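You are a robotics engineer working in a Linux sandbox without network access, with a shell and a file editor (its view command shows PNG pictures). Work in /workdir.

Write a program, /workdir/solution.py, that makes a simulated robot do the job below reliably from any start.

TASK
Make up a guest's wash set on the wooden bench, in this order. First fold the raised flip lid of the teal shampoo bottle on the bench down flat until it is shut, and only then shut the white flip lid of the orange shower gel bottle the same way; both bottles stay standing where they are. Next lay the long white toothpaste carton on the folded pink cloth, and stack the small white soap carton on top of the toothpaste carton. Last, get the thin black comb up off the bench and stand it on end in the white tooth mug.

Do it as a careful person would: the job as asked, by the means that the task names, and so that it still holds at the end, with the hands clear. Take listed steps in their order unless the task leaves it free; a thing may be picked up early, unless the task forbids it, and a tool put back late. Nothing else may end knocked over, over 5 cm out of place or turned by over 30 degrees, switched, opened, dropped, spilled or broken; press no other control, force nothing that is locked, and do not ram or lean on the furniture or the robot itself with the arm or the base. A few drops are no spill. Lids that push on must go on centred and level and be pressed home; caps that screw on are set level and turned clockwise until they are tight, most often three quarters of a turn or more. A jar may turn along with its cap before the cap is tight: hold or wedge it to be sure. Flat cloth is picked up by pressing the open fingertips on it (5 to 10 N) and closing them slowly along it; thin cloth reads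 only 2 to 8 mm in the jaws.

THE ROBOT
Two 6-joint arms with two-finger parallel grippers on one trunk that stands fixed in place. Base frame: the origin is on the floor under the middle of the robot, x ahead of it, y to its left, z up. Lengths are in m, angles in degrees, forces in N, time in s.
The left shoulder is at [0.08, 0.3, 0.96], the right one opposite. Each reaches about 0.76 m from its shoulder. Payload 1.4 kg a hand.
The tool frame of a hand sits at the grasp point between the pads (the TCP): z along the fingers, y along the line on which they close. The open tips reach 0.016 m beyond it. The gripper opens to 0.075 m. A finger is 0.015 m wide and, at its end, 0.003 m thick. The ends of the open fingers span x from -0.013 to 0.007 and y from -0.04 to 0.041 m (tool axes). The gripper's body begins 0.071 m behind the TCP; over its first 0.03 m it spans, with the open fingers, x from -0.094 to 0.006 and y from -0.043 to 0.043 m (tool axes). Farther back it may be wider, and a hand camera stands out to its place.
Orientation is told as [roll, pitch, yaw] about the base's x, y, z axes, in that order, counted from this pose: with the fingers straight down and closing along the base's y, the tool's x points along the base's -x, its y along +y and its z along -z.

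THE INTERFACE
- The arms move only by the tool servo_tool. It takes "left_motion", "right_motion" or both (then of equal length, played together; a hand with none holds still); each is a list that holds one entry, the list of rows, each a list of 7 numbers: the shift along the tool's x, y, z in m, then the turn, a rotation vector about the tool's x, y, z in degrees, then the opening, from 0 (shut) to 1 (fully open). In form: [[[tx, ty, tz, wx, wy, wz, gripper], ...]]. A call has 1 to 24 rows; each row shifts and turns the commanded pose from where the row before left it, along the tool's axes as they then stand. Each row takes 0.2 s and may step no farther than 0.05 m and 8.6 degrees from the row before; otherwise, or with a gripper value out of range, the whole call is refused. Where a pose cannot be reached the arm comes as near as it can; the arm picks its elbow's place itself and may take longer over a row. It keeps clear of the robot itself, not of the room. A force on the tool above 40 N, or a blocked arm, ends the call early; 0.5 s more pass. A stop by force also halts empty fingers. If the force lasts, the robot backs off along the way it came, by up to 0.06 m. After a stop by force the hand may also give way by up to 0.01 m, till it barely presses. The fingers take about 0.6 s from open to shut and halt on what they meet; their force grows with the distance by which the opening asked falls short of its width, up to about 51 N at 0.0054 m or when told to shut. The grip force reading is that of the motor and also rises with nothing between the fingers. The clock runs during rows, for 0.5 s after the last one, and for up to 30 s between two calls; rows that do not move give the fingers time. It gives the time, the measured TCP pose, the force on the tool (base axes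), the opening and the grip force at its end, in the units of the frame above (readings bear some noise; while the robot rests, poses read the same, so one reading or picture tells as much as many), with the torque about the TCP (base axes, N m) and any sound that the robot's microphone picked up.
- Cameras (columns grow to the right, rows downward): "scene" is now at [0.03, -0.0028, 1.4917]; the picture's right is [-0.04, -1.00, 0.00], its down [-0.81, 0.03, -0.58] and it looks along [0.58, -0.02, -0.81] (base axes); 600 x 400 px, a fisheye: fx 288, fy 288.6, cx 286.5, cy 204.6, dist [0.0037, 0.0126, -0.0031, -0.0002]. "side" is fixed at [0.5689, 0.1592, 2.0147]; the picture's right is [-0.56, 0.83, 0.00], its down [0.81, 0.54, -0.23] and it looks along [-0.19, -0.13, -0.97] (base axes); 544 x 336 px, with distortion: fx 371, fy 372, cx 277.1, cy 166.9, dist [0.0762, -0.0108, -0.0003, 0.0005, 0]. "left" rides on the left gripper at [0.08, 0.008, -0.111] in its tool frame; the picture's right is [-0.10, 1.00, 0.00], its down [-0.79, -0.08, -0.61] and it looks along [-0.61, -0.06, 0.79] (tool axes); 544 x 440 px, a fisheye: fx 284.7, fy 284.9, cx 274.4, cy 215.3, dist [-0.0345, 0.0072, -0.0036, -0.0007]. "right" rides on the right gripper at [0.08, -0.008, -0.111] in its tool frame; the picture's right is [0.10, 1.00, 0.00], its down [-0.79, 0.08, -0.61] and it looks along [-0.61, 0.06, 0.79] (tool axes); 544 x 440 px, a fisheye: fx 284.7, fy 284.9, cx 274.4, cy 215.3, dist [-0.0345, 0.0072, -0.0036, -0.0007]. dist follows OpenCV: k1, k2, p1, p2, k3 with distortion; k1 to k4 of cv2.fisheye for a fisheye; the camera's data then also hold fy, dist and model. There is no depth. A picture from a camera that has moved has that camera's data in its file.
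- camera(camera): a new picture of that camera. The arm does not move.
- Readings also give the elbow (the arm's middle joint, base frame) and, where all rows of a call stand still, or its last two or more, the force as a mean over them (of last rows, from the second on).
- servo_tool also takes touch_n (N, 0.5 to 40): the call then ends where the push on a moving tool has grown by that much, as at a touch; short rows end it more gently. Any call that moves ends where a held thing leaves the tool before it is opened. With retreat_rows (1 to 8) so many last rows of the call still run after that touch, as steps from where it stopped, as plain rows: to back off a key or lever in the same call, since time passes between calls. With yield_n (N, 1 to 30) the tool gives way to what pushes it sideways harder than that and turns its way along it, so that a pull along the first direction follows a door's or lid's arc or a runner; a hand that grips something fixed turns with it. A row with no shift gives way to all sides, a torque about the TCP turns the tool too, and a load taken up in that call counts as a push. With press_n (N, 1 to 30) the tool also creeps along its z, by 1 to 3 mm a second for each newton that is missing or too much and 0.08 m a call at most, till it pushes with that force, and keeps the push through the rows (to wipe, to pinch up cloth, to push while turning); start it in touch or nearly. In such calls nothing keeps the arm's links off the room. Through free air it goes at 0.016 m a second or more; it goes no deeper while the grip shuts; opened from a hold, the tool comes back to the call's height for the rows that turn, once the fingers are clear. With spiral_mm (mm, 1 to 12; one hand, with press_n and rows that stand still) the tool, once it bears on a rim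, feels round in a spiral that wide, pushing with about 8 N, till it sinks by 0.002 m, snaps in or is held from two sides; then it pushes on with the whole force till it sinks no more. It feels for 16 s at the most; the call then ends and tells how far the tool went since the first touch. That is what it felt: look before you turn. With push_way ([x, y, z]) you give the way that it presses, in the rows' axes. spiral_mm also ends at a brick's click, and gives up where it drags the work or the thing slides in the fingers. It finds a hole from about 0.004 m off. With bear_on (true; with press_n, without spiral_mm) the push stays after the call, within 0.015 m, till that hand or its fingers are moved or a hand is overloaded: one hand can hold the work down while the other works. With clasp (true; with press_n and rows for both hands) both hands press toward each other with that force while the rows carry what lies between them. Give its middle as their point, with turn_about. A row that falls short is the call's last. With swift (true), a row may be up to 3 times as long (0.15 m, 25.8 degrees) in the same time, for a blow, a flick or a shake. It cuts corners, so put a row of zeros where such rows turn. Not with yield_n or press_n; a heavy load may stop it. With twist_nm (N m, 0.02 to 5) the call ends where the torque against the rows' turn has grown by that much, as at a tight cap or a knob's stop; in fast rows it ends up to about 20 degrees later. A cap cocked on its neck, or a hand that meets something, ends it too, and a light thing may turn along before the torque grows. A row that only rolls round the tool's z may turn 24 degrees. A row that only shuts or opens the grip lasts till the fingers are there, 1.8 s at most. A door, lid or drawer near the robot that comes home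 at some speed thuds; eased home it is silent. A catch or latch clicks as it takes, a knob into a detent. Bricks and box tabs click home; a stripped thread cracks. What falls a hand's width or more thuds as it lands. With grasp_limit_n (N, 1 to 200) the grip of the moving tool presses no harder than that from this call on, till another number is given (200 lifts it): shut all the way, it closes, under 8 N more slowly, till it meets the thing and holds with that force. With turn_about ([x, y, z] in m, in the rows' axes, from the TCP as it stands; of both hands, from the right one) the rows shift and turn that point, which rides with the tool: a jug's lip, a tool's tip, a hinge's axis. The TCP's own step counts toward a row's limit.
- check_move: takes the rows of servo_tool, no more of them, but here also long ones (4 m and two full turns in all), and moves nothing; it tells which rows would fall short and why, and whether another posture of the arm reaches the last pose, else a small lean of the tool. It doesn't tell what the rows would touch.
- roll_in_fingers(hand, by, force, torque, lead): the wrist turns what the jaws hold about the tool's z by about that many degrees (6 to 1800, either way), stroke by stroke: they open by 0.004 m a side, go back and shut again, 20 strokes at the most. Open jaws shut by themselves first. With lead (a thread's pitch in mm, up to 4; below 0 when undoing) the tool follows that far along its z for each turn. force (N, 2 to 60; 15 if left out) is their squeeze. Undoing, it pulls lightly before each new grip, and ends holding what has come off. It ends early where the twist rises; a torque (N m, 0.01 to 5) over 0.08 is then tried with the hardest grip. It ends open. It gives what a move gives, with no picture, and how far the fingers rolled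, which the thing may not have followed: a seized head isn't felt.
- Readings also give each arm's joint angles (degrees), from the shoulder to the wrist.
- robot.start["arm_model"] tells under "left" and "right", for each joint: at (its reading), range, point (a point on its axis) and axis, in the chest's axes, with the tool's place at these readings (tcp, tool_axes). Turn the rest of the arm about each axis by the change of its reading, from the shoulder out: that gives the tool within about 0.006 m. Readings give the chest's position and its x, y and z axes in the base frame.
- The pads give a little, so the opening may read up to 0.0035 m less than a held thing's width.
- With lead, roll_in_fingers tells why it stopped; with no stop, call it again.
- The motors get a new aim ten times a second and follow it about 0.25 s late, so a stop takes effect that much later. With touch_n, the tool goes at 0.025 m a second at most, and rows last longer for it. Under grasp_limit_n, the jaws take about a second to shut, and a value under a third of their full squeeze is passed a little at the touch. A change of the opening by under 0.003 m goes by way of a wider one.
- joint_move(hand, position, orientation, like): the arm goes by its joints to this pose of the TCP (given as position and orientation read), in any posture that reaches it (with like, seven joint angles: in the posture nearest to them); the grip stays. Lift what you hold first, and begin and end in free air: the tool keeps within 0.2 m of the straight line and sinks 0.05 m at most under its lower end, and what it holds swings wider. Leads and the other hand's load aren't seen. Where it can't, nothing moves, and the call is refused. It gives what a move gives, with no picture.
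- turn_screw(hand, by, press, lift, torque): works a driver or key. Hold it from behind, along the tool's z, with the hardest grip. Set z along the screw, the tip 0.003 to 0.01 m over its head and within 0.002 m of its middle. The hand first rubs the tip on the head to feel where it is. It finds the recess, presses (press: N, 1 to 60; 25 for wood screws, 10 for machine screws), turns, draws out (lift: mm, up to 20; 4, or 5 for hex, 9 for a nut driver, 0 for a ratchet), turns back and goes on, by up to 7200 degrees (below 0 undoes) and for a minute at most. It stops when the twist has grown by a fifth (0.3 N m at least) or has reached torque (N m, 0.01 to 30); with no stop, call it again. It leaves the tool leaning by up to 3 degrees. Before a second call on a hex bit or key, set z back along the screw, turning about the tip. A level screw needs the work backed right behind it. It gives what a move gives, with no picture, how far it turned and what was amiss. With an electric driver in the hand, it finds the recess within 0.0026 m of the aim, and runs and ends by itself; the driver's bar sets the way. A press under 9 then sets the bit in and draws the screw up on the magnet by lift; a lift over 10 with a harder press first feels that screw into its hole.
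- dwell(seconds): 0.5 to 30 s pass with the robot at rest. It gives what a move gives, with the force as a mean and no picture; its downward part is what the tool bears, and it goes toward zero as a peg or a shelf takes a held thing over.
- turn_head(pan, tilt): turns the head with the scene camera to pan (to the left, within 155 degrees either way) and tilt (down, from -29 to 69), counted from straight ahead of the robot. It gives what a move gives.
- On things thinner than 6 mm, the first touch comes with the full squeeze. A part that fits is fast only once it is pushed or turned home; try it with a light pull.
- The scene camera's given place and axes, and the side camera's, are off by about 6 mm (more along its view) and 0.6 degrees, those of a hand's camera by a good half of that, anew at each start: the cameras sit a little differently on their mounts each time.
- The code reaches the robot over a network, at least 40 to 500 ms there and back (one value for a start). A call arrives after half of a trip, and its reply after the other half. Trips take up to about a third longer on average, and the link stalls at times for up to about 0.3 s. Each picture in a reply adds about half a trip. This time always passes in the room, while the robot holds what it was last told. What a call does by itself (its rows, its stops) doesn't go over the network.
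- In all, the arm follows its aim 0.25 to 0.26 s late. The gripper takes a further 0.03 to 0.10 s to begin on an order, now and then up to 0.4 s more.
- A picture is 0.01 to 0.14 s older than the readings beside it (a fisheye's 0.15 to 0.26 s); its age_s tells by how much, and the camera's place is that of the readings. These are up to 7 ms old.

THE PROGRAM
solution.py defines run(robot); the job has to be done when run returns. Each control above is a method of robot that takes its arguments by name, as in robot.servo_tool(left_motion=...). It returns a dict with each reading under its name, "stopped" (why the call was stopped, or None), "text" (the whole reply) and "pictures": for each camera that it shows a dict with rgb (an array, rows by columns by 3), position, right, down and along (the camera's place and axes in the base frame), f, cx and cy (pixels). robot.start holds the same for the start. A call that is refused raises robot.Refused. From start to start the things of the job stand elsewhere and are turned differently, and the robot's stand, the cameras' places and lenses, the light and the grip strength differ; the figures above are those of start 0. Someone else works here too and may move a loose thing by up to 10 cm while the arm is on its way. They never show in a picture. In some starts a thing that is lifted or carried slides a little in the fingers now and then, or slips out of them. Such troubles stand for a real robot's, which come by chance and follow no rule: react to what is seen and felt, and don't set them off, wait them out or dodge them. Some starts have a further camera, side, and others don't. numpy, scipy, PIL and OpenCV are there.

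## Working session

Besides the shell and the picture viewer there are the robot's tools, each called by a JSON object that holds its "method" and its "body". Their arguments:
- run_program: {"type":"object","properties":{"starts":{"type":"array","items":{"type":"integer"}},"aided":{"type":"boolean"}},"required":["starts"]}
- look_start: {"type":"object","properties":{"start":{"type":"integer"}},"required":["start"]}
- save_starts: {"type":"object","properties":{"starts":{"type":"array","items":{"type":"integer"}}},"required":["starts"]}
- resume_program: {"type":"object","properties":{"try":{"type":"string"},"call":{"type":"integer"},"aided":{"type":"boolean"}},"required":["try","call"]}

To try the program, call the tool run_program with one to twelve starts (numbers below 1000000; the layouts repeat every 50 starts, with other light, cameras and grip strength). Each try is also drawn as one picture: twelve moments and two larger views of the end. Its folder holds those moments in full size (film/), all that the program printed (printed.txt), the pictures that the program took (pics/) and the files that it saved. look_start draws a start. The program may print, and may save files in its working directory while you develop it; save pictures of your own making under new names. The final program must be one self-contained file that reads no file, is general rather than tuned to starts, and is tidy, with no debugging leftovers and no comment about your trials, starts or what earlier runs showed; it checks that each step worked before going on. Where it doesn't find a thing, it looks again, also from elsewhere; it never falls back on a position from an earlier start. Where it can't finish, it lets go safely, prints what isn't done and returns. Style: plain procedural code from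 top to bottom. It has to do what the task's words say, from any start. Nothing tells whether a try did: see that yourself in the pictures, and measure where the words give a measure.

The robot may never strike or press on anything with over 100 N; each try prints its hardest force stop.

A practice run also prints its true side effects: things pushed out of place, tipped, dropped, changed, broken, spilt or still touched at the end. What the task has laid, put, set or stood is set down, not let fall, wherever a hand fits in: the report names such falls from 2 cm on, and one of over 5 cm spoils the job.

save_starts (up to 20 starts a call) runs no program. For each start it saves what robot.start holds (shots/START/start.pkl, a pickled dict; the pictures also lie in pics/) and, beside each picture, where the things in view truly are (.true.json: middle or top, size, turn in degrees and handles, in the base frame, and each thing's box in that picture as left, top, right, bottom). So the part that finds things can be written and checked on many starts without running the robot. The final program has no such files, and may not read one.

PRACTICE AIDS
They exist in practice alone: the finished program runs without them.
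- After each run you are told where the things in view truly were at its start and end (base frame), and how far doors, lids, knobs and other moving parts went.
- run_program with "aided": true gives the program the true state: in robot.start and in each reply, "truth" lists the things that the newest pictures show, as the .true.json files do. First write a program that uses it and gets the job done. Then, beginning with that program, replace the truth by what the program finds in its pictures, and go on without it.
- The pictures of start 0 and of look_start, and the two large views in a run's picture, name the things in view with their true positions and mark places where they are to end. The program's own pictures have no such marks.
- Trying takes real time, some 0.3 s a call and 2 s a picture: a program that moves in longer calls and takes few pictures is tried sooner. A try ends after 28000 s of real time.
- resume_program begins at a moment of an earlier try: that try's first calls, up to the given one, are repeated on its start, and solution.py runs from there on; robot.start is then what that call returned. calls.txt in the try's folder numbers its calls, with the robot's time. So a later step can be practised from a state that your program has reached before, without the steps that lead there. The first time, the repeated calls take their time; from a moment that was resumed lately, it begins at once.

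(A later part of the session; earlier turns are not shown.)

{"method": "run_program", "body": {"starts": [2001,2056,2110,2163,2218,2272,2327,2383,2437,2497]}}

```text
start 2001: the program ran to its end; ended at 322 s after 155 calls; force stops 0; side effects: none; picture: runs/036_start2001/film.png
truly, at the start (base frame, m): shampoo bottle flip lid middle [0.578, -0.25, 1.064], turned to 110.0 degrees (shut 0.0, open 150.0); shower gel bottle flip lid middle [0.58, -0.13, 1.044], turned to 110.0 degrees (shut 0.0, open 150.0); toothpaste box middle [0.555, 0.293, 0.869], turned 6.0 degrees; folded cleaning cloth middle [0.728, 0.098, 0.86], turned 89.0 degrees; soap box middle [0.515, 0.05, 0.867], turned 90.0 degrees; comb middle [0.551, -0.173, 0.852], turned -92.0 degrees; tooth mug middle [0.561, -0.391, 0.9], turned -22.0 degrees; shampoo bottle middle [0.61, -0.25, 0.947], turned 90.0 degrees; shower gel bottle middle [0.61, -0.13, 0.938], turned 90.0 degrees; soap pump head middle [0.81, -0.26, 0.864], slid to -0.0 (shut 0.0, open 0.012); cleaning cupboard drawer middle [0.781, 0.34, 0.729], slid to 0.0 (shut 0.0, open 0.575); soap pump middle [0.842, -0.191, 0.866], turned -30.0 degrees; right soap cupboard door middle [0.537, -0.284, 0.461], turned to 0.0 degrees (shut 0.0, open 108.0)
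truly, at the end (base frame, m): shampoo bottle flip lid middle [0.61, -0.25, 1.05], turned to -0.0 degrees (shut 0.0, open 150.0); shower gel bottle flip lid middle [0.61, -0.13, 1.03], turned to -0.0 degrees (shut 0.0, open 150.0); toothpaste box middle [0.715, 0.102, 0.889], turned -21.0 degrees; folded cleaning cloth middle [0.728, 0.098, 0.86], turned 89.0 degrees; soap box middle [0.697, 0.109, 0.925], turned 158.0 degrees; comb middle [0.579, -0.391, 0.941], turned -1.0 degrees; tooth mug middle [0.561, -0.391, 0.9], turned -22.0 degrees; hand towel middle [-0.198, 0.682, 1.02], its own corners [[-0.342, 0.666, 0.868], [-0.057, 0.669, 0.871], [-0.061, 0.701, 0.898], [-0.338, 0.692, 0.9]], 7% lying open
truly, parts that move: shampoo bottle flip lid turns from 0 (shut) to 150 (open) degrees: 110 at the start, -0 to 110 on the way, -0 at the end; shower gel bottle flip lid turns from 0 (shut) to 150 (open) degrees: 110 at the start, -0 to 110 on the way, -0 at the end; soap pump head slides from 0 (shut) to 12 (open) mm: -0 at the start, -0 to -0 on the way, -0 at the end; cleaning cupboard drawer slides from 0 (shut) to 575 (open) mm: 0 at the start, 0 to 0 on the way, 0 at the end; right soap cupboard door turns from 0 (shut) to 108 (open) degrees: 0 at the start, 0 to 0 on the way, 0 at the end; left soap cupboard door turns from 0 (shut) to 108 (open) degrees: 0 at the start, 0 to 0 on the way, 0 at the end; pump sleeve turns from 0 (shut) to 360 (open) degrees: 0 at the start, 0 to 0 on the way, 0 at the end
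The wash set is made up.

start 2056: the program ran to its end; ended at 251 s after 134 calls; force stops 0; side effects: none; picture: runs/036_start2056/film.png
truly, at the start (base frame, m): shampoo bottle flip lid middle [0.478, -0.15, 1.064], turned to 110.0 degrees (shut 0.0, open 150.0); shower gel bottle flip lid middle [0.48, -0.03, 1.044], turned to 110.0 degrees (shut 0.0, open 150.0); toothpaste box middle [0.507, 0.373, 0.869], turned 15.0 degrees; folded cleaning cloth middle [0.604, 0.194, 0.86], turned 45.0 degrees; soap box middle [0.415, 0.15, 0.867], turned 90.0 degrees; comb middle [0.417, -0.034, 0.852], turned 70.0 degrees; tooth mug middle [0.618, -0.228, 0.9], turned 56.0 degrees; shampoo bottle middle [0.51, -0.15, 0.947], turned 90.0 degrees; shower gel bottle middle [0.51, -0.03, 0.938], turned 90.0 degrees; sponge middle [0.72, -0.39, 0.866]; soap pump head middle [0.71, -0.16, 0.864], slid to -0.0 (shut 0.0, open 0.012); soap pump middle [0.742, -0.091, 0.866], turned -30.0 degrees; top drawer chest drawer middle [0.681, -0.56, 0.728], slid to 0.0 (shut 0.0, open 0.575); basin plug middle [0.71, -0.59, 0.863], turned 90.0 degrees; cleaning cupboard drawer middle [0.681, 0.44, 0.729], slid to 0.0 (shut 0.0, open 0.575); right soap cupboard door middle [0.437, -0.184, 0.461], turned to 0.0 degrees (shut 0.0, open 108.0)
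truly, at the end (base frame, m): shampoo bottle flip lid middle [0.51, -0.15, 1.05], turned to -0.0 degrees (shut 0.0, open 150.0); shower gel bottle flip lid middle [0.51, -0.03, 1.03], turned to -0.0 degrees (shut 0.0, open 150.0); toothpaste box middle [0.605, 0.195, 0.889], turned -4.0 degrees; folded cleaning cloth middle [0.604, 0.194, 0.86], turned 45.0 degrees; soap box middle [0.607, 0.196, 0.925], turned 177.0 degrees; comb middle [0.633, -0.217, 0.941], turned 35.0 degrees; tooth mug middle [0.618, -0.228, 0.9], turned 56.0 degrees
truly, parts that move: shampoo bottle flip lid turns from 0 (shut) to 150 (open) degrees: 110 at the start, -0 to 110 on the way, -0 at the end; shower gel bottle flip lid turns from 0 (shut) to 150 (open) degrees: 110 at the start, -0 to 110 on the way, -0 at the end; soap pump head slides from 0 (shut) to 12 (open) mm: -0 at the start, -0 to -0 on the way, -0 at the end; top drawer chest drawer slides from 0 (shut) to 575 (open) mm: 0 at the start, 0 to 0 on the way, 0 at the end; cleaning cupboard drawer slides from 0 (shut) to 575 (open) mm: 0 at the start, 0 to 0 on the way, 0 at the end; right soap cupboard door turns from 0 (shut) to 108 (open) degrees: 0 at the start, 0 to 0 on the way, 0 at the end; left soap cupboard door turns from 0 (shut) to 108 (open) degrees: 0 at the start, 0 to 0 on the way, 0 at the end; pump sleeve turns from 0 (shut) to 360 (open) degrees: 0 at the start, 0 to 0 on the way, -0 at the end
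The wash set is made up.

start 2110: the program ran to its end; ended at 256 s after 145 calls; force stops 0; side effects: none; picture: runs/036_start2110/film.png
truly, at the start (base frame, m): shampoo bottle flip lid middle [0.478, -0.2, 1.064], turned to 110.0 degrees (shut 0.0, open 150.0); shower gel bottle flip lid middle [0.48, -0.08, 1.044], turned to 110.0 degrees (shut 0.0, open 150.0); toothpaste box middle [0.499, 0.382, 0.869], turned 123.0 degrees; folded cleaning cloth middle [0.619, 0.153, 0.86], turned 122.0 degrees; soap box middle [0.403, 0.078, 0.867], turned 89.0 degrees; comb middle [0.409, -0.169, 0.852], turned 82.0 degrees; tooth mug middle [0.625, -0.393, 0.9], turned 82.0 degrees; shampoo bottle middle [0.51, -0.2, 0.947], turned 90.0 degrees; shower gel bottle middle [0.51, -0.08, 0.938], turned 90.0 degrees; soap pump head middle [0.71, -0.21, 0.864], slid to -0.0 (shut 0.0, open 0.012); cleaning cupboard drawer middle [0.681, 0.39, 0.729], slid to 0.0 (shut 0.0, open 0.575); sponge middle [0.72, -0.44, 0.866]; soap pump middle [0.742, -0.141, 0.866], turned -30.0 degrees; soap refill bottle middle [0.81, 0.26, 0.951], turned -100.0 degrees; soap bottle middle [0.72, -0.02, 0.906], turned -90.0 degrees; right soap cupboard door middle [0.437, -0.234, 0.461], turned to 0.0 degrees (shut 0.0, open 108.0)
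truly, at the end (base frame, m): shampoo bottle flip lid middle [0.51, -0.2, 1.05], turned to -0.0 degrees (shut 0.0, open 150.0); shower gel bottle flip lid middle [0.51, -0.08, 1.03], turned to -0.0 degrees (shut 0.0, open 150.0); toothpaste box middle [0.615, 0.152, 0.889], turned 162.0 degrees; folded cleaning cloth middle [0.619, 0.153, 0.86], turned 122.0 degrees; soap box middle [0.616, 0.152, 0.925], turned 162.0 degrees; comb middle [0.607, -0.391, 0.941], turned -6.0 degrees; tooth mug middle [0.625, -0.393, 0.9], turned 82.0 degrees
truly, parts that move: shampoo bottle flip lid turns from 0 (shut) to 150 (open) degrees: 110 at the start, -0 to 110 on the way, -0 at the end; shower gel bottle flip lid turns from 0 (shut) to 150 (open) degrees: 110 at the start, -0 to 110 on the way, -0 at the end; soap pump head slides from 0 (shut) to 12 (open) mm: -0 at the start, -0 to -0 on the way, -0 at the end; cleaning cupboard drawer slides from 0 (shut) to 575 (open) mm: 0 at the start, 0 to 0 on the way, 0 at the end; right soap cupboard door turns from 0 (shut) to 108 (open) degrees: 0 at the start, 0 to 0 on the way, 0 at the end; top drawer chest drawer slides from 0 (shut) to 575 (open) mm: 0 at the start, 0 to 0 on the way, 0 at the end; left soap cupboard door turns from 0 (shut) to 108 (open) degrees: 0 at the start, 0 to 0 on the way, 0 at the end
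The wash set is made up.

start 2163: the program ran to its end; ended at 244 s after 133 calls; force stops 0; side effects: none; picture: runs/036_start2163/film.png
truly, at the start (base frame, m): shampoo bottle flip lid middle [0.478, -0.15, 1.064], turned to 110.0 degrees (shut 0.0, open 150.0); shower gel bottle flip lid middle [0.48, -0.03, 1.044], turned to 110.0 degrees (shut 0.0, open 150.0); toothpaste box middle [0.455, 0.408, 0.869], turned -101.0 degrees; folded cleaning cloth middle [0.567, 0.181, 0.86], turned 84.0 degrees; soap box middle [0.415, 0.15, 0.867], turned 90.0 degrees; comb middle [0.42, -0.07, 0.852], turned 90.0 degrees; tooth mug middle [0.561, -0.309, 0.9], turned 138.0 degrees; shampoo bottle middle [0.51, -0.15, 0.947], turned 90.0 degrees; shower gel bottle middle [0.51, -0.03, 0.938], turned 90.0 degrees; sponge middle [0.72, -0.39, 0.866]; soap pump head middle [0.71, -0.16, 0.864], slid to -0.0 (shut 0.0, open 0.012); cleaning cupboard drawer middle [0.681, 0.44, 0.729], slid to 0.0 (shut 0.0, open 0.575); soap pump middle [0.742, -0.091, 0.866], turned -30.0 degrees; top drawer chest drawer middle [0.681, -0.56, 0.728], slid to 0.0 (shut 0.0, open 0.575); soap refill bottle middle [0.81, 0.31, 0.951], turned -100.0 degrees; soap bottle middle [0.72, 0.03, 0.906], turned -90.0 degrees
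truly, at the end (base frame, m): shampoo bottle flip lid middle [0.51, -0.15, 1.05], turned to -0.0 degrees (shut 0.0, open 150.0); shower gel bottle flip lid middle [0.51, -0.03, 1.03], turned to -0.0 degrees (shut 0.0, open 150.0); toothpaste box middle [0.567, 0.181, 0.889], turned 165.0 degrees; folded cleaning cloth middle [0.567, 0.181, 0.86], turned 84.0 degrees; soap box middle [0.561, 0.186, 0.925], turned 165.0 degrees; comb middle [0.547, -0.32, 0.941], turned 37.0 degrees; tooth mug middle [0.561, -0.309, 0.9], turned 139.0 degrees
truly, parts that move: shampoo bottle flip lid turns from 0 (shut) to 150 (open) degrees: 110 at the start, -0 to 110 on the way, -0 at the end; shower gel bottle flip lid turns from 0 (shut) to 150 (open) degrees: 110 at the start, -0 to 110 on the way, -0 at the end; soap pump head slides from 0 (shut) to 12 (open) mm: -0 at the start, -0 to -0 on the way, -0 at the end; cleaning cupboard drawer slides from 0 (shut) to 575 (open) mm: 0 at the start, 0 to 0 on the way, 0 at the end; top drawer chest drawer slides from 0 (shut) to 575 (open) mm: 0 at the start, 0 to 0 on the way, 0 at the end; right soap cupboard door turns from 0 (shut) to 108 (open) degrees: 0 at the start, 0 to 0 on the way, 0 at the end; pump sleeve turns from 0 (shut) to 360 (open) degrees: -0 at the start, -0 to -0 on the way, -0 at the end; left soap cupboard door turns from 0 (shut) to 108 (open) degrees: 0 at the start, 0 to 0 on the way, 0 at the end
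The wash set is made up.

start 2218: the program ran to its end; ended at 297 s after 144 calls; force stops 0; side effects: none; picture: runs/036_start2218/film.png
truly, at the start (base frame, m): shampoo bottle flip lid middle [0.478, -0.15, 1.064], turned to 110.0 degrees (shut 0.0, open 150.0); shower gel bottle flip lid middle [0.48, -0.03, 1.044], turned to 110.0 degrees (shut 0.0, open 150.0); toothpaste box middle [0.513, 0.436, 0.869], turned 86.0 degrees; folded cleaning cloth middle [0.604, 0.179, 0.86], turned 88.0 degrees; soap box middle [0.43, 0.105, 0.867], turned 36.0 degrees; comb middle [0.42, -0.07, 0.852], turned 90.0 degrees; tooth mug middle [0.588, -0.296, 0.9], turned 140.0 degrees; shampoo bottle middle [0.51, -0.15, 0.947], turned 90.0 degrees; shower gel bottle middle [0.51, -0.03, 0.938], turned 90.0 degrees; sponge middle [0.72, -0.39, 0.866]; soap pump head middle [0.71, -0.16, 0.864], slid to -0.0 (shut 0.0, open 0.012); cleaning cupboard drawer middle [0.681, 0.44, 0.729], slid to 0.0 (shut 0.0, open 0.575); soap pump middle [0.742, -0.091, 0.866], turned -30.0 degrees; top drawer chest drawer middle [0.681, -0.56, 0.728], slid to 0.0 (shut 0.0, open 0.575); soap refill bottle middle [0.81, 0.31, 0.951], turned -100.0 degrees; soap bottle middle [0.72, 0.03, 0.906], turned -90.0 degrees
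truly, at the end (base frame, m): shampoo bottle flip lid middle [0.51, -0.15, 1.05], turned to -0.0 degrees (shut 0.0, open 150.0); shower gel bottle flip lid middle [0.51, -0.03, 1.03], turned to -0.0 degrees (shut 0.0, open 150.0); toothpaste box middle [0.599, 0.179, 0.889], turned -22.0 degrees; folded cleaning cloth middle [0.604, 0.179, 0.86], turned 88.0 degrees; soap box middle [0.6, 0.181, 0.925], turned -22.0 degrees; comb middle [0.57, -0.293, 0.941], turned -11.0 degrees; tooth mug middle [0.588, -0.296, 0.9], turned 140.0 degrees
truly, parts that move: shampoo bottle flip lid turns from 0 (shut) to 150 (open) degrees: 110 at the start, -0 to 110 on the way, -0 at the end; shower gel bottle flip lid turns from 0 (shut) to 150 (open) degrees: 110 at the start, -0 to 110 on the way, -0 at the end; soap pump head slides from 0 (shut) to 12 (open) mm: -0 at the start, -0 to -0 on the way, -0 at the end; cleaning cupboard drawer slides from 0 (shut) to 575 (open) mm: 0 at the start, 0 to 0 on the way, 0 at the end; top drawer chest drawer slides from 0 (shut) to 575 (open) mm: 0 at the start, 0 to 0 on the way, 0 at the end; right soap cupboard door turns from 0 (shut) to 108 (open) degrees: 0 at the start, 0 to 0 on the way, 0 at the end; pump sleeve turns from 0 (shut) to 360 (open) degrees: -0 at the start, -0 to -0 on the way, -0 at the end; left soap cupboard door turns from 0 (shut) to 108 (open) degrees: 0 at the start, 0 to 0 on the way, 0 at the end
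The wash set is made up.

start 2272: the program ran to its end; ended at 253 s after 141 calls; force stops 0; side effects: none; picture: runs/036_start2272/film.png
truly, at the start (base frame, m): shampoo bottle flip lid middle [0.478, -0.15, 1.064], turned to 110.0 degrees (shut 0.0, open 150.0); shower gel bottle flip lid middle [0.48, -0.03, 1.044], turned to 110.0 degrees (shut 0.0, open 150.0); toothpaste box middle [0.591, 0.413, 0.869], turned -81.0 degrees; folded cleaning cloth middle [0.637, 0.187, 0.86], turned -6.0 degrees; soap box middle [0.469, 0.258, 0.867], turned 152.0 degrees; comb middle [0.42, -0.07, 0.852], turned 90.0 degrees; tooth mug middle [0.419, -0.334, 0.9], turned 35.0 degrees; shampoo bottle middle [0.51, -0.15, 0.947], turned 90.0 degrees; sponge middle [0.72, -0.39, 0.866]; soap pump head middle [0.71, -0.16, 0.864], slid to -0.0 (shut 0.0, open 0.012); shower gel bottle middle [0.51, -0.03, 0.938], turned 90.0 degrees; soap pump middle [0.742, -0.091, 0.866], turned -30.0 degrees; top drawer chest drawer middle [0.681, -0.56, 0.728], slid to 0.0 (shut 0.0, open 0.575); cleaning cupboard drawer middle [0.681, 0.44, 0.729], slid to 0.0 (shut 0.0, open 0.575); basin plug middle [0.71, -0.59, 0.863], turned 90.0 degrees; bar of soap middle [0.85, -0.4, 0.865], turned 165.0 degrees
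truly, at the end (base frame, m): shampoo bottle flip lid middle [0.51, -0.15, 1.05], turned to -0.0 degrees (shut 0.0, open 150.0); shower gel bottle flip lid middle [0.51, -0.03, 1.03], turned to -0.0 degrees (shut 0.0, open 150.0); toothpaste box middle [0.638, 0.186, 0.889], turned 173.0 degrees; folded cleaning cloth middle [0.637, 0.187, 0.86], turned -6.0 degrees; soap box middle [0.641, 0.185, 0.925], turned 173.0 degrees; comb middle [0.404, -0.344, 0.941], turned 35.0 degrees; tooth mug middle [0.419, -0.334, 0.9], turned 35.0 degrees
truly, parts that move: shampoo bottle flip lid turns from 0 (shut) to 150 (open) degrees: 110 at the start, -0 to 110 on the way, -0 at the end; shower gel bottle flip lid turns from 0 (shut) to 150 (open) degrees: 110 at the start, -0 to 110 on the way, -0 at the end; soap pump head slides from 0 (shut) to 12 (open) mm: -0 at the start, -0 to -0 on the way, -0 at the end; top drawer chest drawer slides from 0 (shut) to 575 (open) mm: 0 at the start, 0 to 0 on the way, 0 at the end; cleaning cupboard drawer slides from 0 (shut) to 575 (open) mm: 0 at the start, 0 to 0 on the way, 0 at the end; right soap cupboard door turns from 0 (shut) to 108 (open) degrees: 0 at the start, 0 to 0 on the way, 0 at the end; left soap cupboard door turns from 0 (shut) to 108 (open) degrees: 0 at the start, 0 to 0 on the way, 0 at the end
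The wash set is made up.

start 2327: the program ran to its end; ended at 282 s after 139 calls; force stops 0; side effects: none; picture: runs/036_start2327/film.png
truly, at the start (base frame, m): shampoo bottle flip lid middle [0.478, -0.15, 1.064], turned to 110.0 degrees (shut 0.0, open 150.0); shower gel bottle flip lid middle [0.48, -0.03, 1.044], turned to 110.0 degrees (shut 0.0, open 150.0); toothpaste box middle [0.485, 0.388, 0.869], turned 142.0 degrees; folded cleaning cloth middle [0.626, 0.176, 0.86], turned -78.0 degrees; soap box middle [0.423, 0.199, 0.867], turned 86.0 degrees; comb middle [0.416, -0.148, 0.852], turned -84.0 degrees; tooth mug middle [0.635, -0.22, 0.9], turned -134.0 degrees; shampoo bottle middle [0.51, -0.15, 0.947], turned 90.0 degrees; shower gel bottle middle [0.51, -0.03, 0.938], turned 90.0 degrees; sponge middle [0.72, -0.39, 0.866]; soap pump head middle [0.71, -0.16, 0.864], slid to -0.0 (shut 0.0, open 0.012); cleaning cupboard drawer middle [0.681, 0.44, 0.729], slid to 0.0 (shut 0.0, open 0.575); soap pump middle [0.742, -0.091, 0.866], turned -30.0 degrees; soap refill bottle middle [0.81, 0.31, 0.951], turned -100.0 degrees; top drawer chest drawer middle [0.681, -0.56, 0.728], slid to 0.0 (shut 0.0, open 0.575); soap bottle middle [0.72, 0.03, 0.906], turned -90.0 degrees
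truly, at the end (base frame, m): shampoo bottle flip lid middle [0.51, -0.15, 1.05], turned to -0.0 degrees (shut 0.0, open 150.0); shower gel bottle flip lid middle [0.51, -0.03, 1.03], turned to -0.0 degrees (shut 0.0, open 150.0); toothpaste box middle [0.628, 0.177, 0.889], turned 163.0 degrees; folded cleaning cloth middle [0.626, 0.176, 0.86], turned -78.0 degrees; soap box middle [0.629, 0.175, 0.925], turned 162.0 degrees; comb middle [0.619, -0.227, 0.941], turned -156.0 degrees; tooth mug middle [0.635, -0.22, 0.9], turned -134.0 degrees
truly, parts that move: shampoo bottle flip lid turns from 0 (shut) to 150 (open) degrees: 110 at the start, -0 to 110 on the way, -0 at the end; shower gel bottle flip lid turns from 0 (shut) to 150 (open) degrees: 110 at the start, -0 to 110 on the way, -0 at the end; soap pump head slides from 0 (shut) to 12 (open) mm: -0 at the start, -0 to -0 on the way, -0 at the end; cleaning cupboard drawer slides from 0 (shut) to 575 (open) mm: 0 at the start, 0 to 0 on the way, 0 at the end; top drawer chest drawer slides from 0 (shut) to 575 (open) mm: 0 at the start, 0 to 0 on the way, 0 at the end; right soap cupboard door turns from 0 (shut) to 108 (open) degrees: 0 at the start, 0 to 0 on the way, 0 at the end; left soap cupboard door turns from 0 (shut) to 108 (open) degrees: 0 at the start, 0 to 0 on the way, 0 at the end
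The wash set is made up.

start 2383: the program ran to its end; ended at 298 s after 148 calls; force stops 0; side effects: none; picture: runs/036_start2383/film.png
truly, at the start (base frame, m): shampoo bottle flip lid middle [0.578, -0.15, 1.064], turned to 110.0 degrees (shut 0.0, open 150.0); shower gel bottle flip lid middle [0.58, -0.03, 1.044], turned to 110.0 degrees (shut 0.0, open 150.0); toothpaste box middle [0.597, 0.355, 0.869], turned 26.0 degrees; folded cleaning cloth middle [0.686, 0.176, 0.86], turned 114.0 degrees; soap box middle [0.515, 0.15, 0.867], turned 90.0 degrees; comb middle [0.541, -0.049, 0.852], turned -99.0 degrees; tooth mug middle [0.509, -0.323, 0.9], turned 87.0 degrees; shampoo bottle middle [0.61, -0.15, 0.947], turned 90.0 degrees; shower gel bottle middle [0.61, -0.03, 0.938], turned 90.0 degrees; cleaning cupboard drawer middle [0.781, 0.44, 0.729], slid to 0.0 (shut 0.0, open 0.575)
truly, at the end (base frame, m): shampoo bottle flip lid middle [0.61, -0.15, 1.05], turned to -0.0 degrees (shut 0.0, open 150.0); shower gel bottle flip lid middle [0.61, -0.03, 1.03], turned to -0.0 degrees (shut 0.0, open 150.0); toothpaste box middle [0.686, 0.174, 0.889], turned -27.0 degrees; folded cleaning cloth middle [0.686, 0.176, 0.86], turned 114.0 degrees; soap box middle [0.68, 0.177, 0.925], turned 161.0 degrees; comb middle [0.532, -0.398, 0.941], turned 173.0 degrees; tooth mug middle [0.55, -0.4, 0.9], turned 90.0 degrees; hand towel middle [-0.198, 0.782, 1.02], its own corners [[-0.342, 0.766, 0.868], [-0.057, 0.769, 0.871], [-0.061, 0.801, 0.898], [-0.338, 0.792, 0.9]], 7% lying open
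truly, parts that move: shampoo bottle flip lid turns from 0 (shut) to 150 (open) degrees: 110 at the start, -0 to 110 on the way, -0 at the end; shower gel bottle flip lid turns from 0 (shut) to 150 (open) degrees: 110 at the start, -0 to 110 on the way, -0 at the end; cleaning cupboard drawer slides from 0 (shut) to 575 (open) mm: 0 at the start, 0 to 0 on the way, 0 at the end; soap pump head slides from 0 (shut) to 12 (open) mm: -0 at the start, -0 to -0 on the way, -0 at the end; left soap cupboard door turns from 0 (shut) to 108 (open) degrees: 0 at the start, 0 to 0 on the way, 0 at the end; right soap cupboard door turns from 0 (shut) to 108 (open) degrees: 0 at the start, 0 to 0 on the way, 0 at the end; pump sleeve turns from 0 (shut) to 360 (open) degrees: 0 at the start, 0 to 0 on the way, 0 at the end; top drawer chest drawer slides from 0 (shut) to 575 (open) mm: 0 at the start, 0 to 0 on the way, 0 at the end
The wash set is made up.

start 2437: the program ran to its end; ended at 251 s after 135 calls; force stops 0; side effects: none; picture: runs/036_start2437/film.png
truly, at the start (base frame, m): shampoo bottle flip lid middle [0.478, -0.15, 1.064], turned to 110.0 degrees (shut 0.0, open 150.0); shower gel bottle flip lid middle [0.48, -0.03, 1.044], turned to 110.0 degrees (shut 0.0, open 150.0); toothpaste box middle [0.565, 0.368, 0.869], turned 160.0 degrees; folded cleaning cloth middle [0.571, 0.134, 0.86], turned 2.0 degrees; soap box middle [0.413, 0.183, 0.867], turned -76.0 degrees; comb middle [0.407, -0.046, 0.852], turned 88.0 degrees; tooth mug middle [0.491, -0.342, 0.9], turned -35.0 degrees; shampoo bottle middle [0.51, -0.15, 0.947], turned 90.0 degrees; shower gel bottle middle [0.51, -0.03, 0.938], turned 90.0 degrees;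 cleaning cupboard drawer middle [0.681, 0.44, 0.729], slid to 0.0 (shut 0.0, open 0.575); soap refill bottle middle [0.81, 0.31, 0.951], turned -100.0 degrees; soap bottle middle [0.72, 0.03, 0.906], turned -90.0 degrees; sponge middle [0.72, -0.39, 0.866]; soap pump head middle [0.71, -0.16, 0.864], slid to -0.0 (shut 0.0, open 0.012); bottle cap middle [0.81, 0.31, 1.048], turned -100.0 degrees
truly, at the end (base frame, m): shampoo bottle flip lid middle [0.51, -0.15, 1.05], turned to -0.0 degrees (shut 0.0, open 150.0); shower gel bottle flip lid middle [0.51, -0.03, 1.03], turned to -0.0 degrees (shut 0.0, open 150.0); toothpaste box middle [0.573, 0.134, 0.889], turned 163.0 degrees; folded cleaning cloth middle [0.572, 0.134, 0.86], turned 2.0 degrees; soap box middle [0.574, 0.133, 0.925], turned -17.0 degrees; comb middle [0.474, -0.351, 0.941], turned 29.0 degrees; tooth mug middle [0.491, -0.342, 0.9], turned -35.0 degrees
truly, parts that move: shampoo bottle flip lid turns from 0 (shut) to 150 (open) degrees: 110 at the start, -0 to 110 on the way, -0 at the end; shower gel bottle flip lid turns from 0 (shut) to 150 (open) degrees: 110 at the start, -0 to 110 on the way, -0 at the end; cleaning cupboard drawer slides from 0 (shut) to 575 (open) mm: 0 at the start, 0 to 0 on the way, 0 at the end; soap pump head slides from 0 (shut) to 12 (open) mm: -0 at the start, -0 to -0 on the way, -0 at the end; left soap cupboard door turns from 0 (shut) to 108 (open) degrees: 0 at the start, 0 to 0 on the way, 0 at the end; right soap cupboard door turns from 0 (shut) to 108 (open) degrees: 0 at the start, 0 to 0 on the way, 0 at the end; top drawer chest drawer slides from 0 (shut) to 575 (open) mm: 0 at the start, 0 to 0 on the way, 0 at the end
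The wash set is made up.

start 2497: the program ran to its end; ended at 267 s after 148 calls; force stops 0; side effects: none; picture: runs/036_start2497/film.png
truly, at the start (base frame, m): shampoo bottle flip lid middle [0.578, -0.15, 1.064], turned to 110.0 degrees (shut 0.0, open 150.0); shower gel bottle flip lid middle [0.58, -0.03, 1.044], turned to 110.0 degrees (shut 0.0, open 150.0); toothpaste box middle [0.747, 0.325, 0.869], turned 11.0 degrees; folded cleaning cloth middle [0.67, 0.123, 0.86], turned 86.0 degrees; soap box middle [0.515, 0.15, 0.867], turned 90.0 degrees; comb middle [0.509, -0.195, 0.852], turned 89.0 degrees; tooth mug middle [0.632, -0.368, 0.9], turned -7.0 degrees; shampoo bottle middle [0.61, -0.15, 0.947], turned 90.0 degrees; shower gel bottle middle [0.61, -0.03, 0.938], turned 90.0 degrees; sponge middle [0.82, -0.39, 0.866]; cleaning cupboard drawer middle [0.781, 0.44, 0.729], slid to 0.0 (shut 0.0, open 0.575); soap pump head middle [0.81, -0.16, 0.864], slid to -0.0 (shut 0.0, open 0.012)
truly, at the end (base frame, m): shampoo bottle flip lid middle [0.61, -0.15, 1.05], turned to -0.0 degrees (shut 0.0, open 150.0); shower gel bottle flip lid middle [0.61, -0.03, 1.03], turned to -0.0 degrees (shut 0.0, open 150.0); toothpaste box middle [0.672, 0.124, 0.889], turned -45.0 degrees; folded cleaning cloth middle [0.67, 0.123, 0.86], turned 86.0 degrees; soap box middle [0.669, 0.131, 0.925], turned 144.0 degrees; comb middle [0.648, -0.358, 0.941], turned -147.0 degrees; tooth mug middle [0.632, -0.368, 0.9], turned -7.0 degrees; hand towel middle [-0.198, 0.782, 1.02], its own corners [[-0.342, 0.766, 0.868], [-0.057, 0.769, 0.871], [-0.061, 0.801, 0.898], [-0.338, 0.792, 0.9]], 7% lying open
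truly, parts that move: shampoo bottle flip lid turns from 0 (shut) to 150 (open) degrees: 110 at the start, -0 to 110 on the way, -0 at the end; shower gel bottle flip lid turns from 0 (shut) to 150 (open) degrees: 110 at the start, -0 to 110 on the way, -0 at the end; cleaning cupboard drawer slides from 0 (shut) to 575 (open) mm: 0 at the start, 0 to 0 on the way, 0 at the end; soap pump head slides from 0 (shut) to 12 (open) mm: -0 at the start, -0 to -0 on the way, -0 at the end; pump sleeve turns from 0 (shut) to 360 (open) degrees: 0 at the start, 0 to 0 on the way, 0 at the end; right soap cupboard door turns from 0 (shut) to 108 (open) degrees: 0 at the start, 0 to 0 on the way, 0 at the end; top drawer chest drawer slides from 0 (shut) to 575 (open) mm: 0 at the start, 0 to 0 on the way, 0 at the end
Trouble: the soap carton isn't where it was
The wash set is made up.
```

```bash
cd /workdir && python - <<'EOF'
import cv2,numpy as np,glob,os
fs=sorted(glob.glob('runs/036_start2383/pics/*_scene.png'))[-8:]
ims=[]
for f in fs:
    im=cv2.resize(cv2.imread(f)[60:300,170:490],(480,360),interpolation=cv2.INTER_CUBIC); cv2.putText(im,os.path.basename(f),(5,18),0,.6,(0,255,255),2); ims.append(im)
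cv2.imwrite('view/a.png',np.vstack([np.hstack(ims[:4]),np.hstack(ims[4:])]))
print([os.path.basename(f) for f in sorted(glob.glob('runs/036_start2383/pics/*.png'))][-20:])
EOF
md5sum solution.py runs/036_start2001/solution.py
```

```text
['097_scene.png', '098_scene.png', '103_left.png', '107_left.png', '115_left.png', '118_scene.png', '119_left.png', '131_left.png', '134_scene.png', '135_scene.png', '136_scene.png', '139_right.png', '144_right.png', '157_right.png', '161_scene.png', '162_right.png', '164_scene.png', '165_right.png', '176_scene.png', '177_scene.png']
ad539109a9d3b05fb1b9510c1516cef2  solution.py
ad539109a9d3b05fb1b9510c1516cef2  runs/036_start2001/solution.py
```

View /workdir/view/a.png

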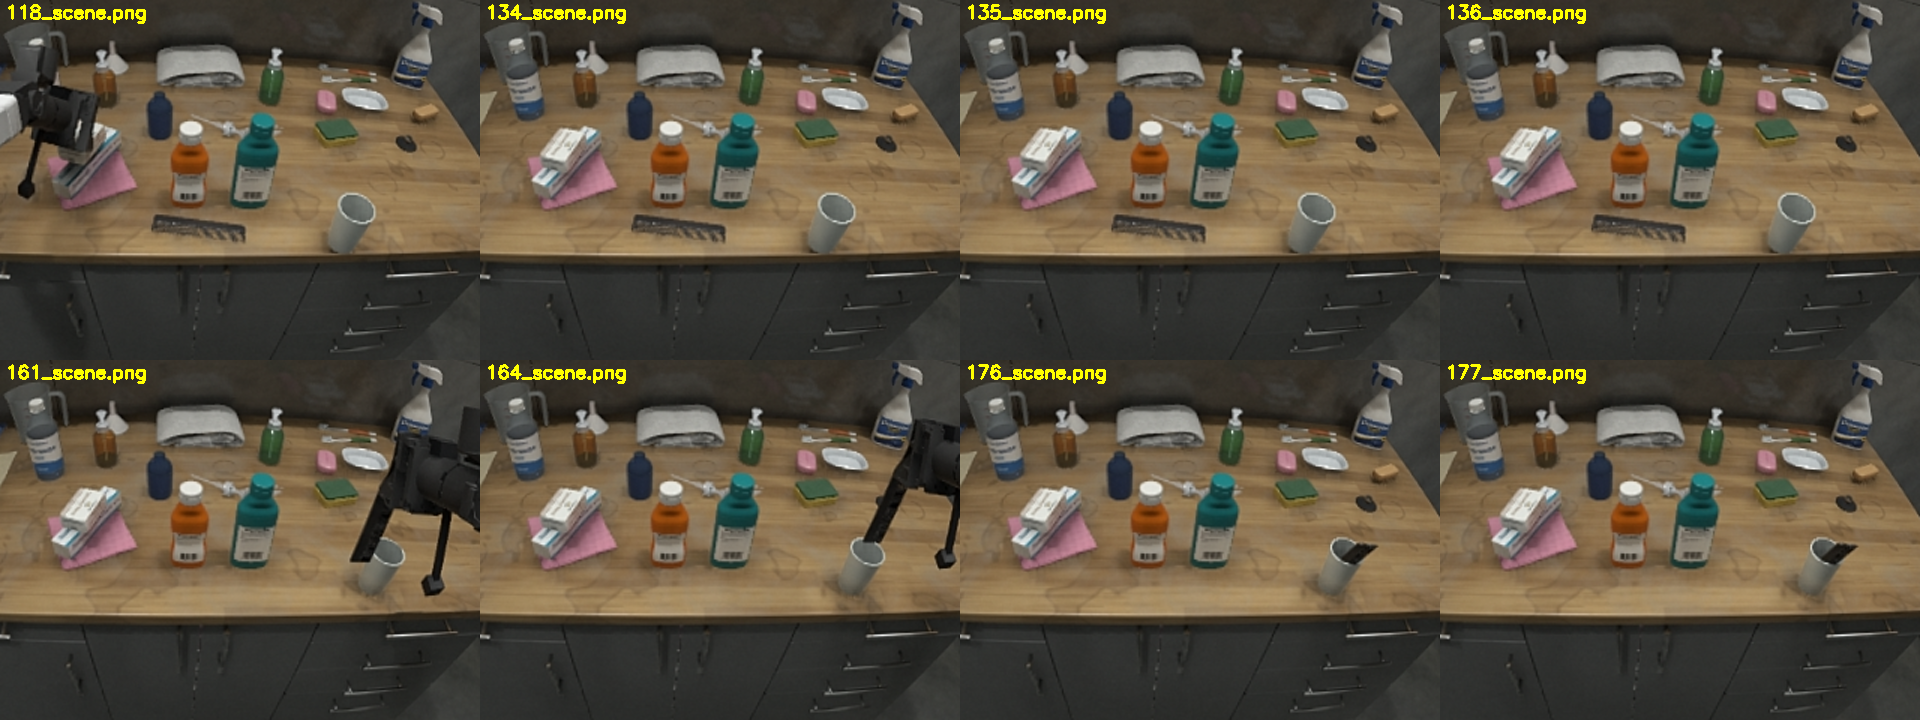

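View /workdir/runs/036_start2497/film.png

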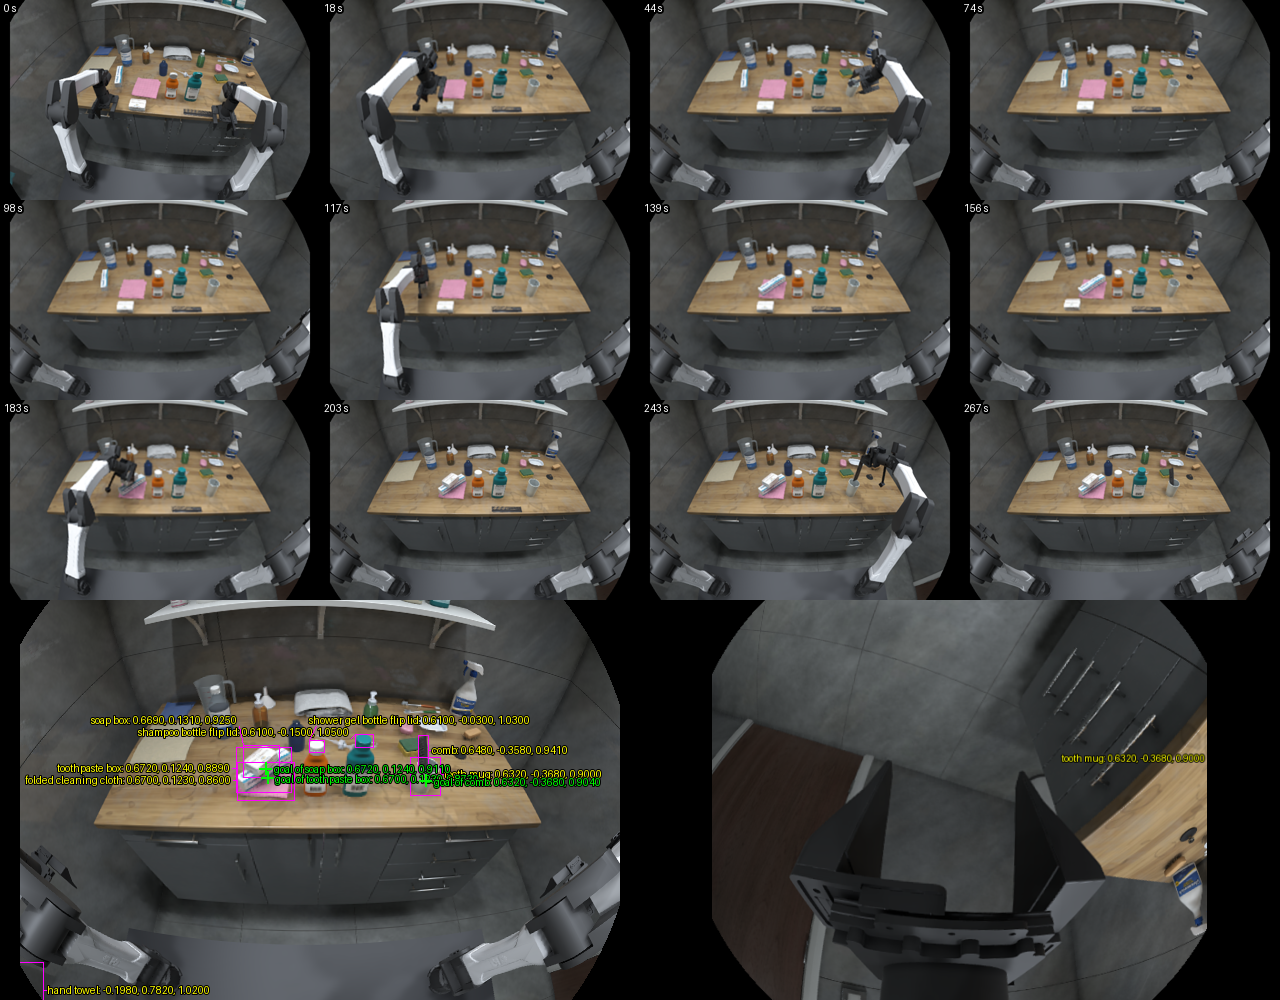

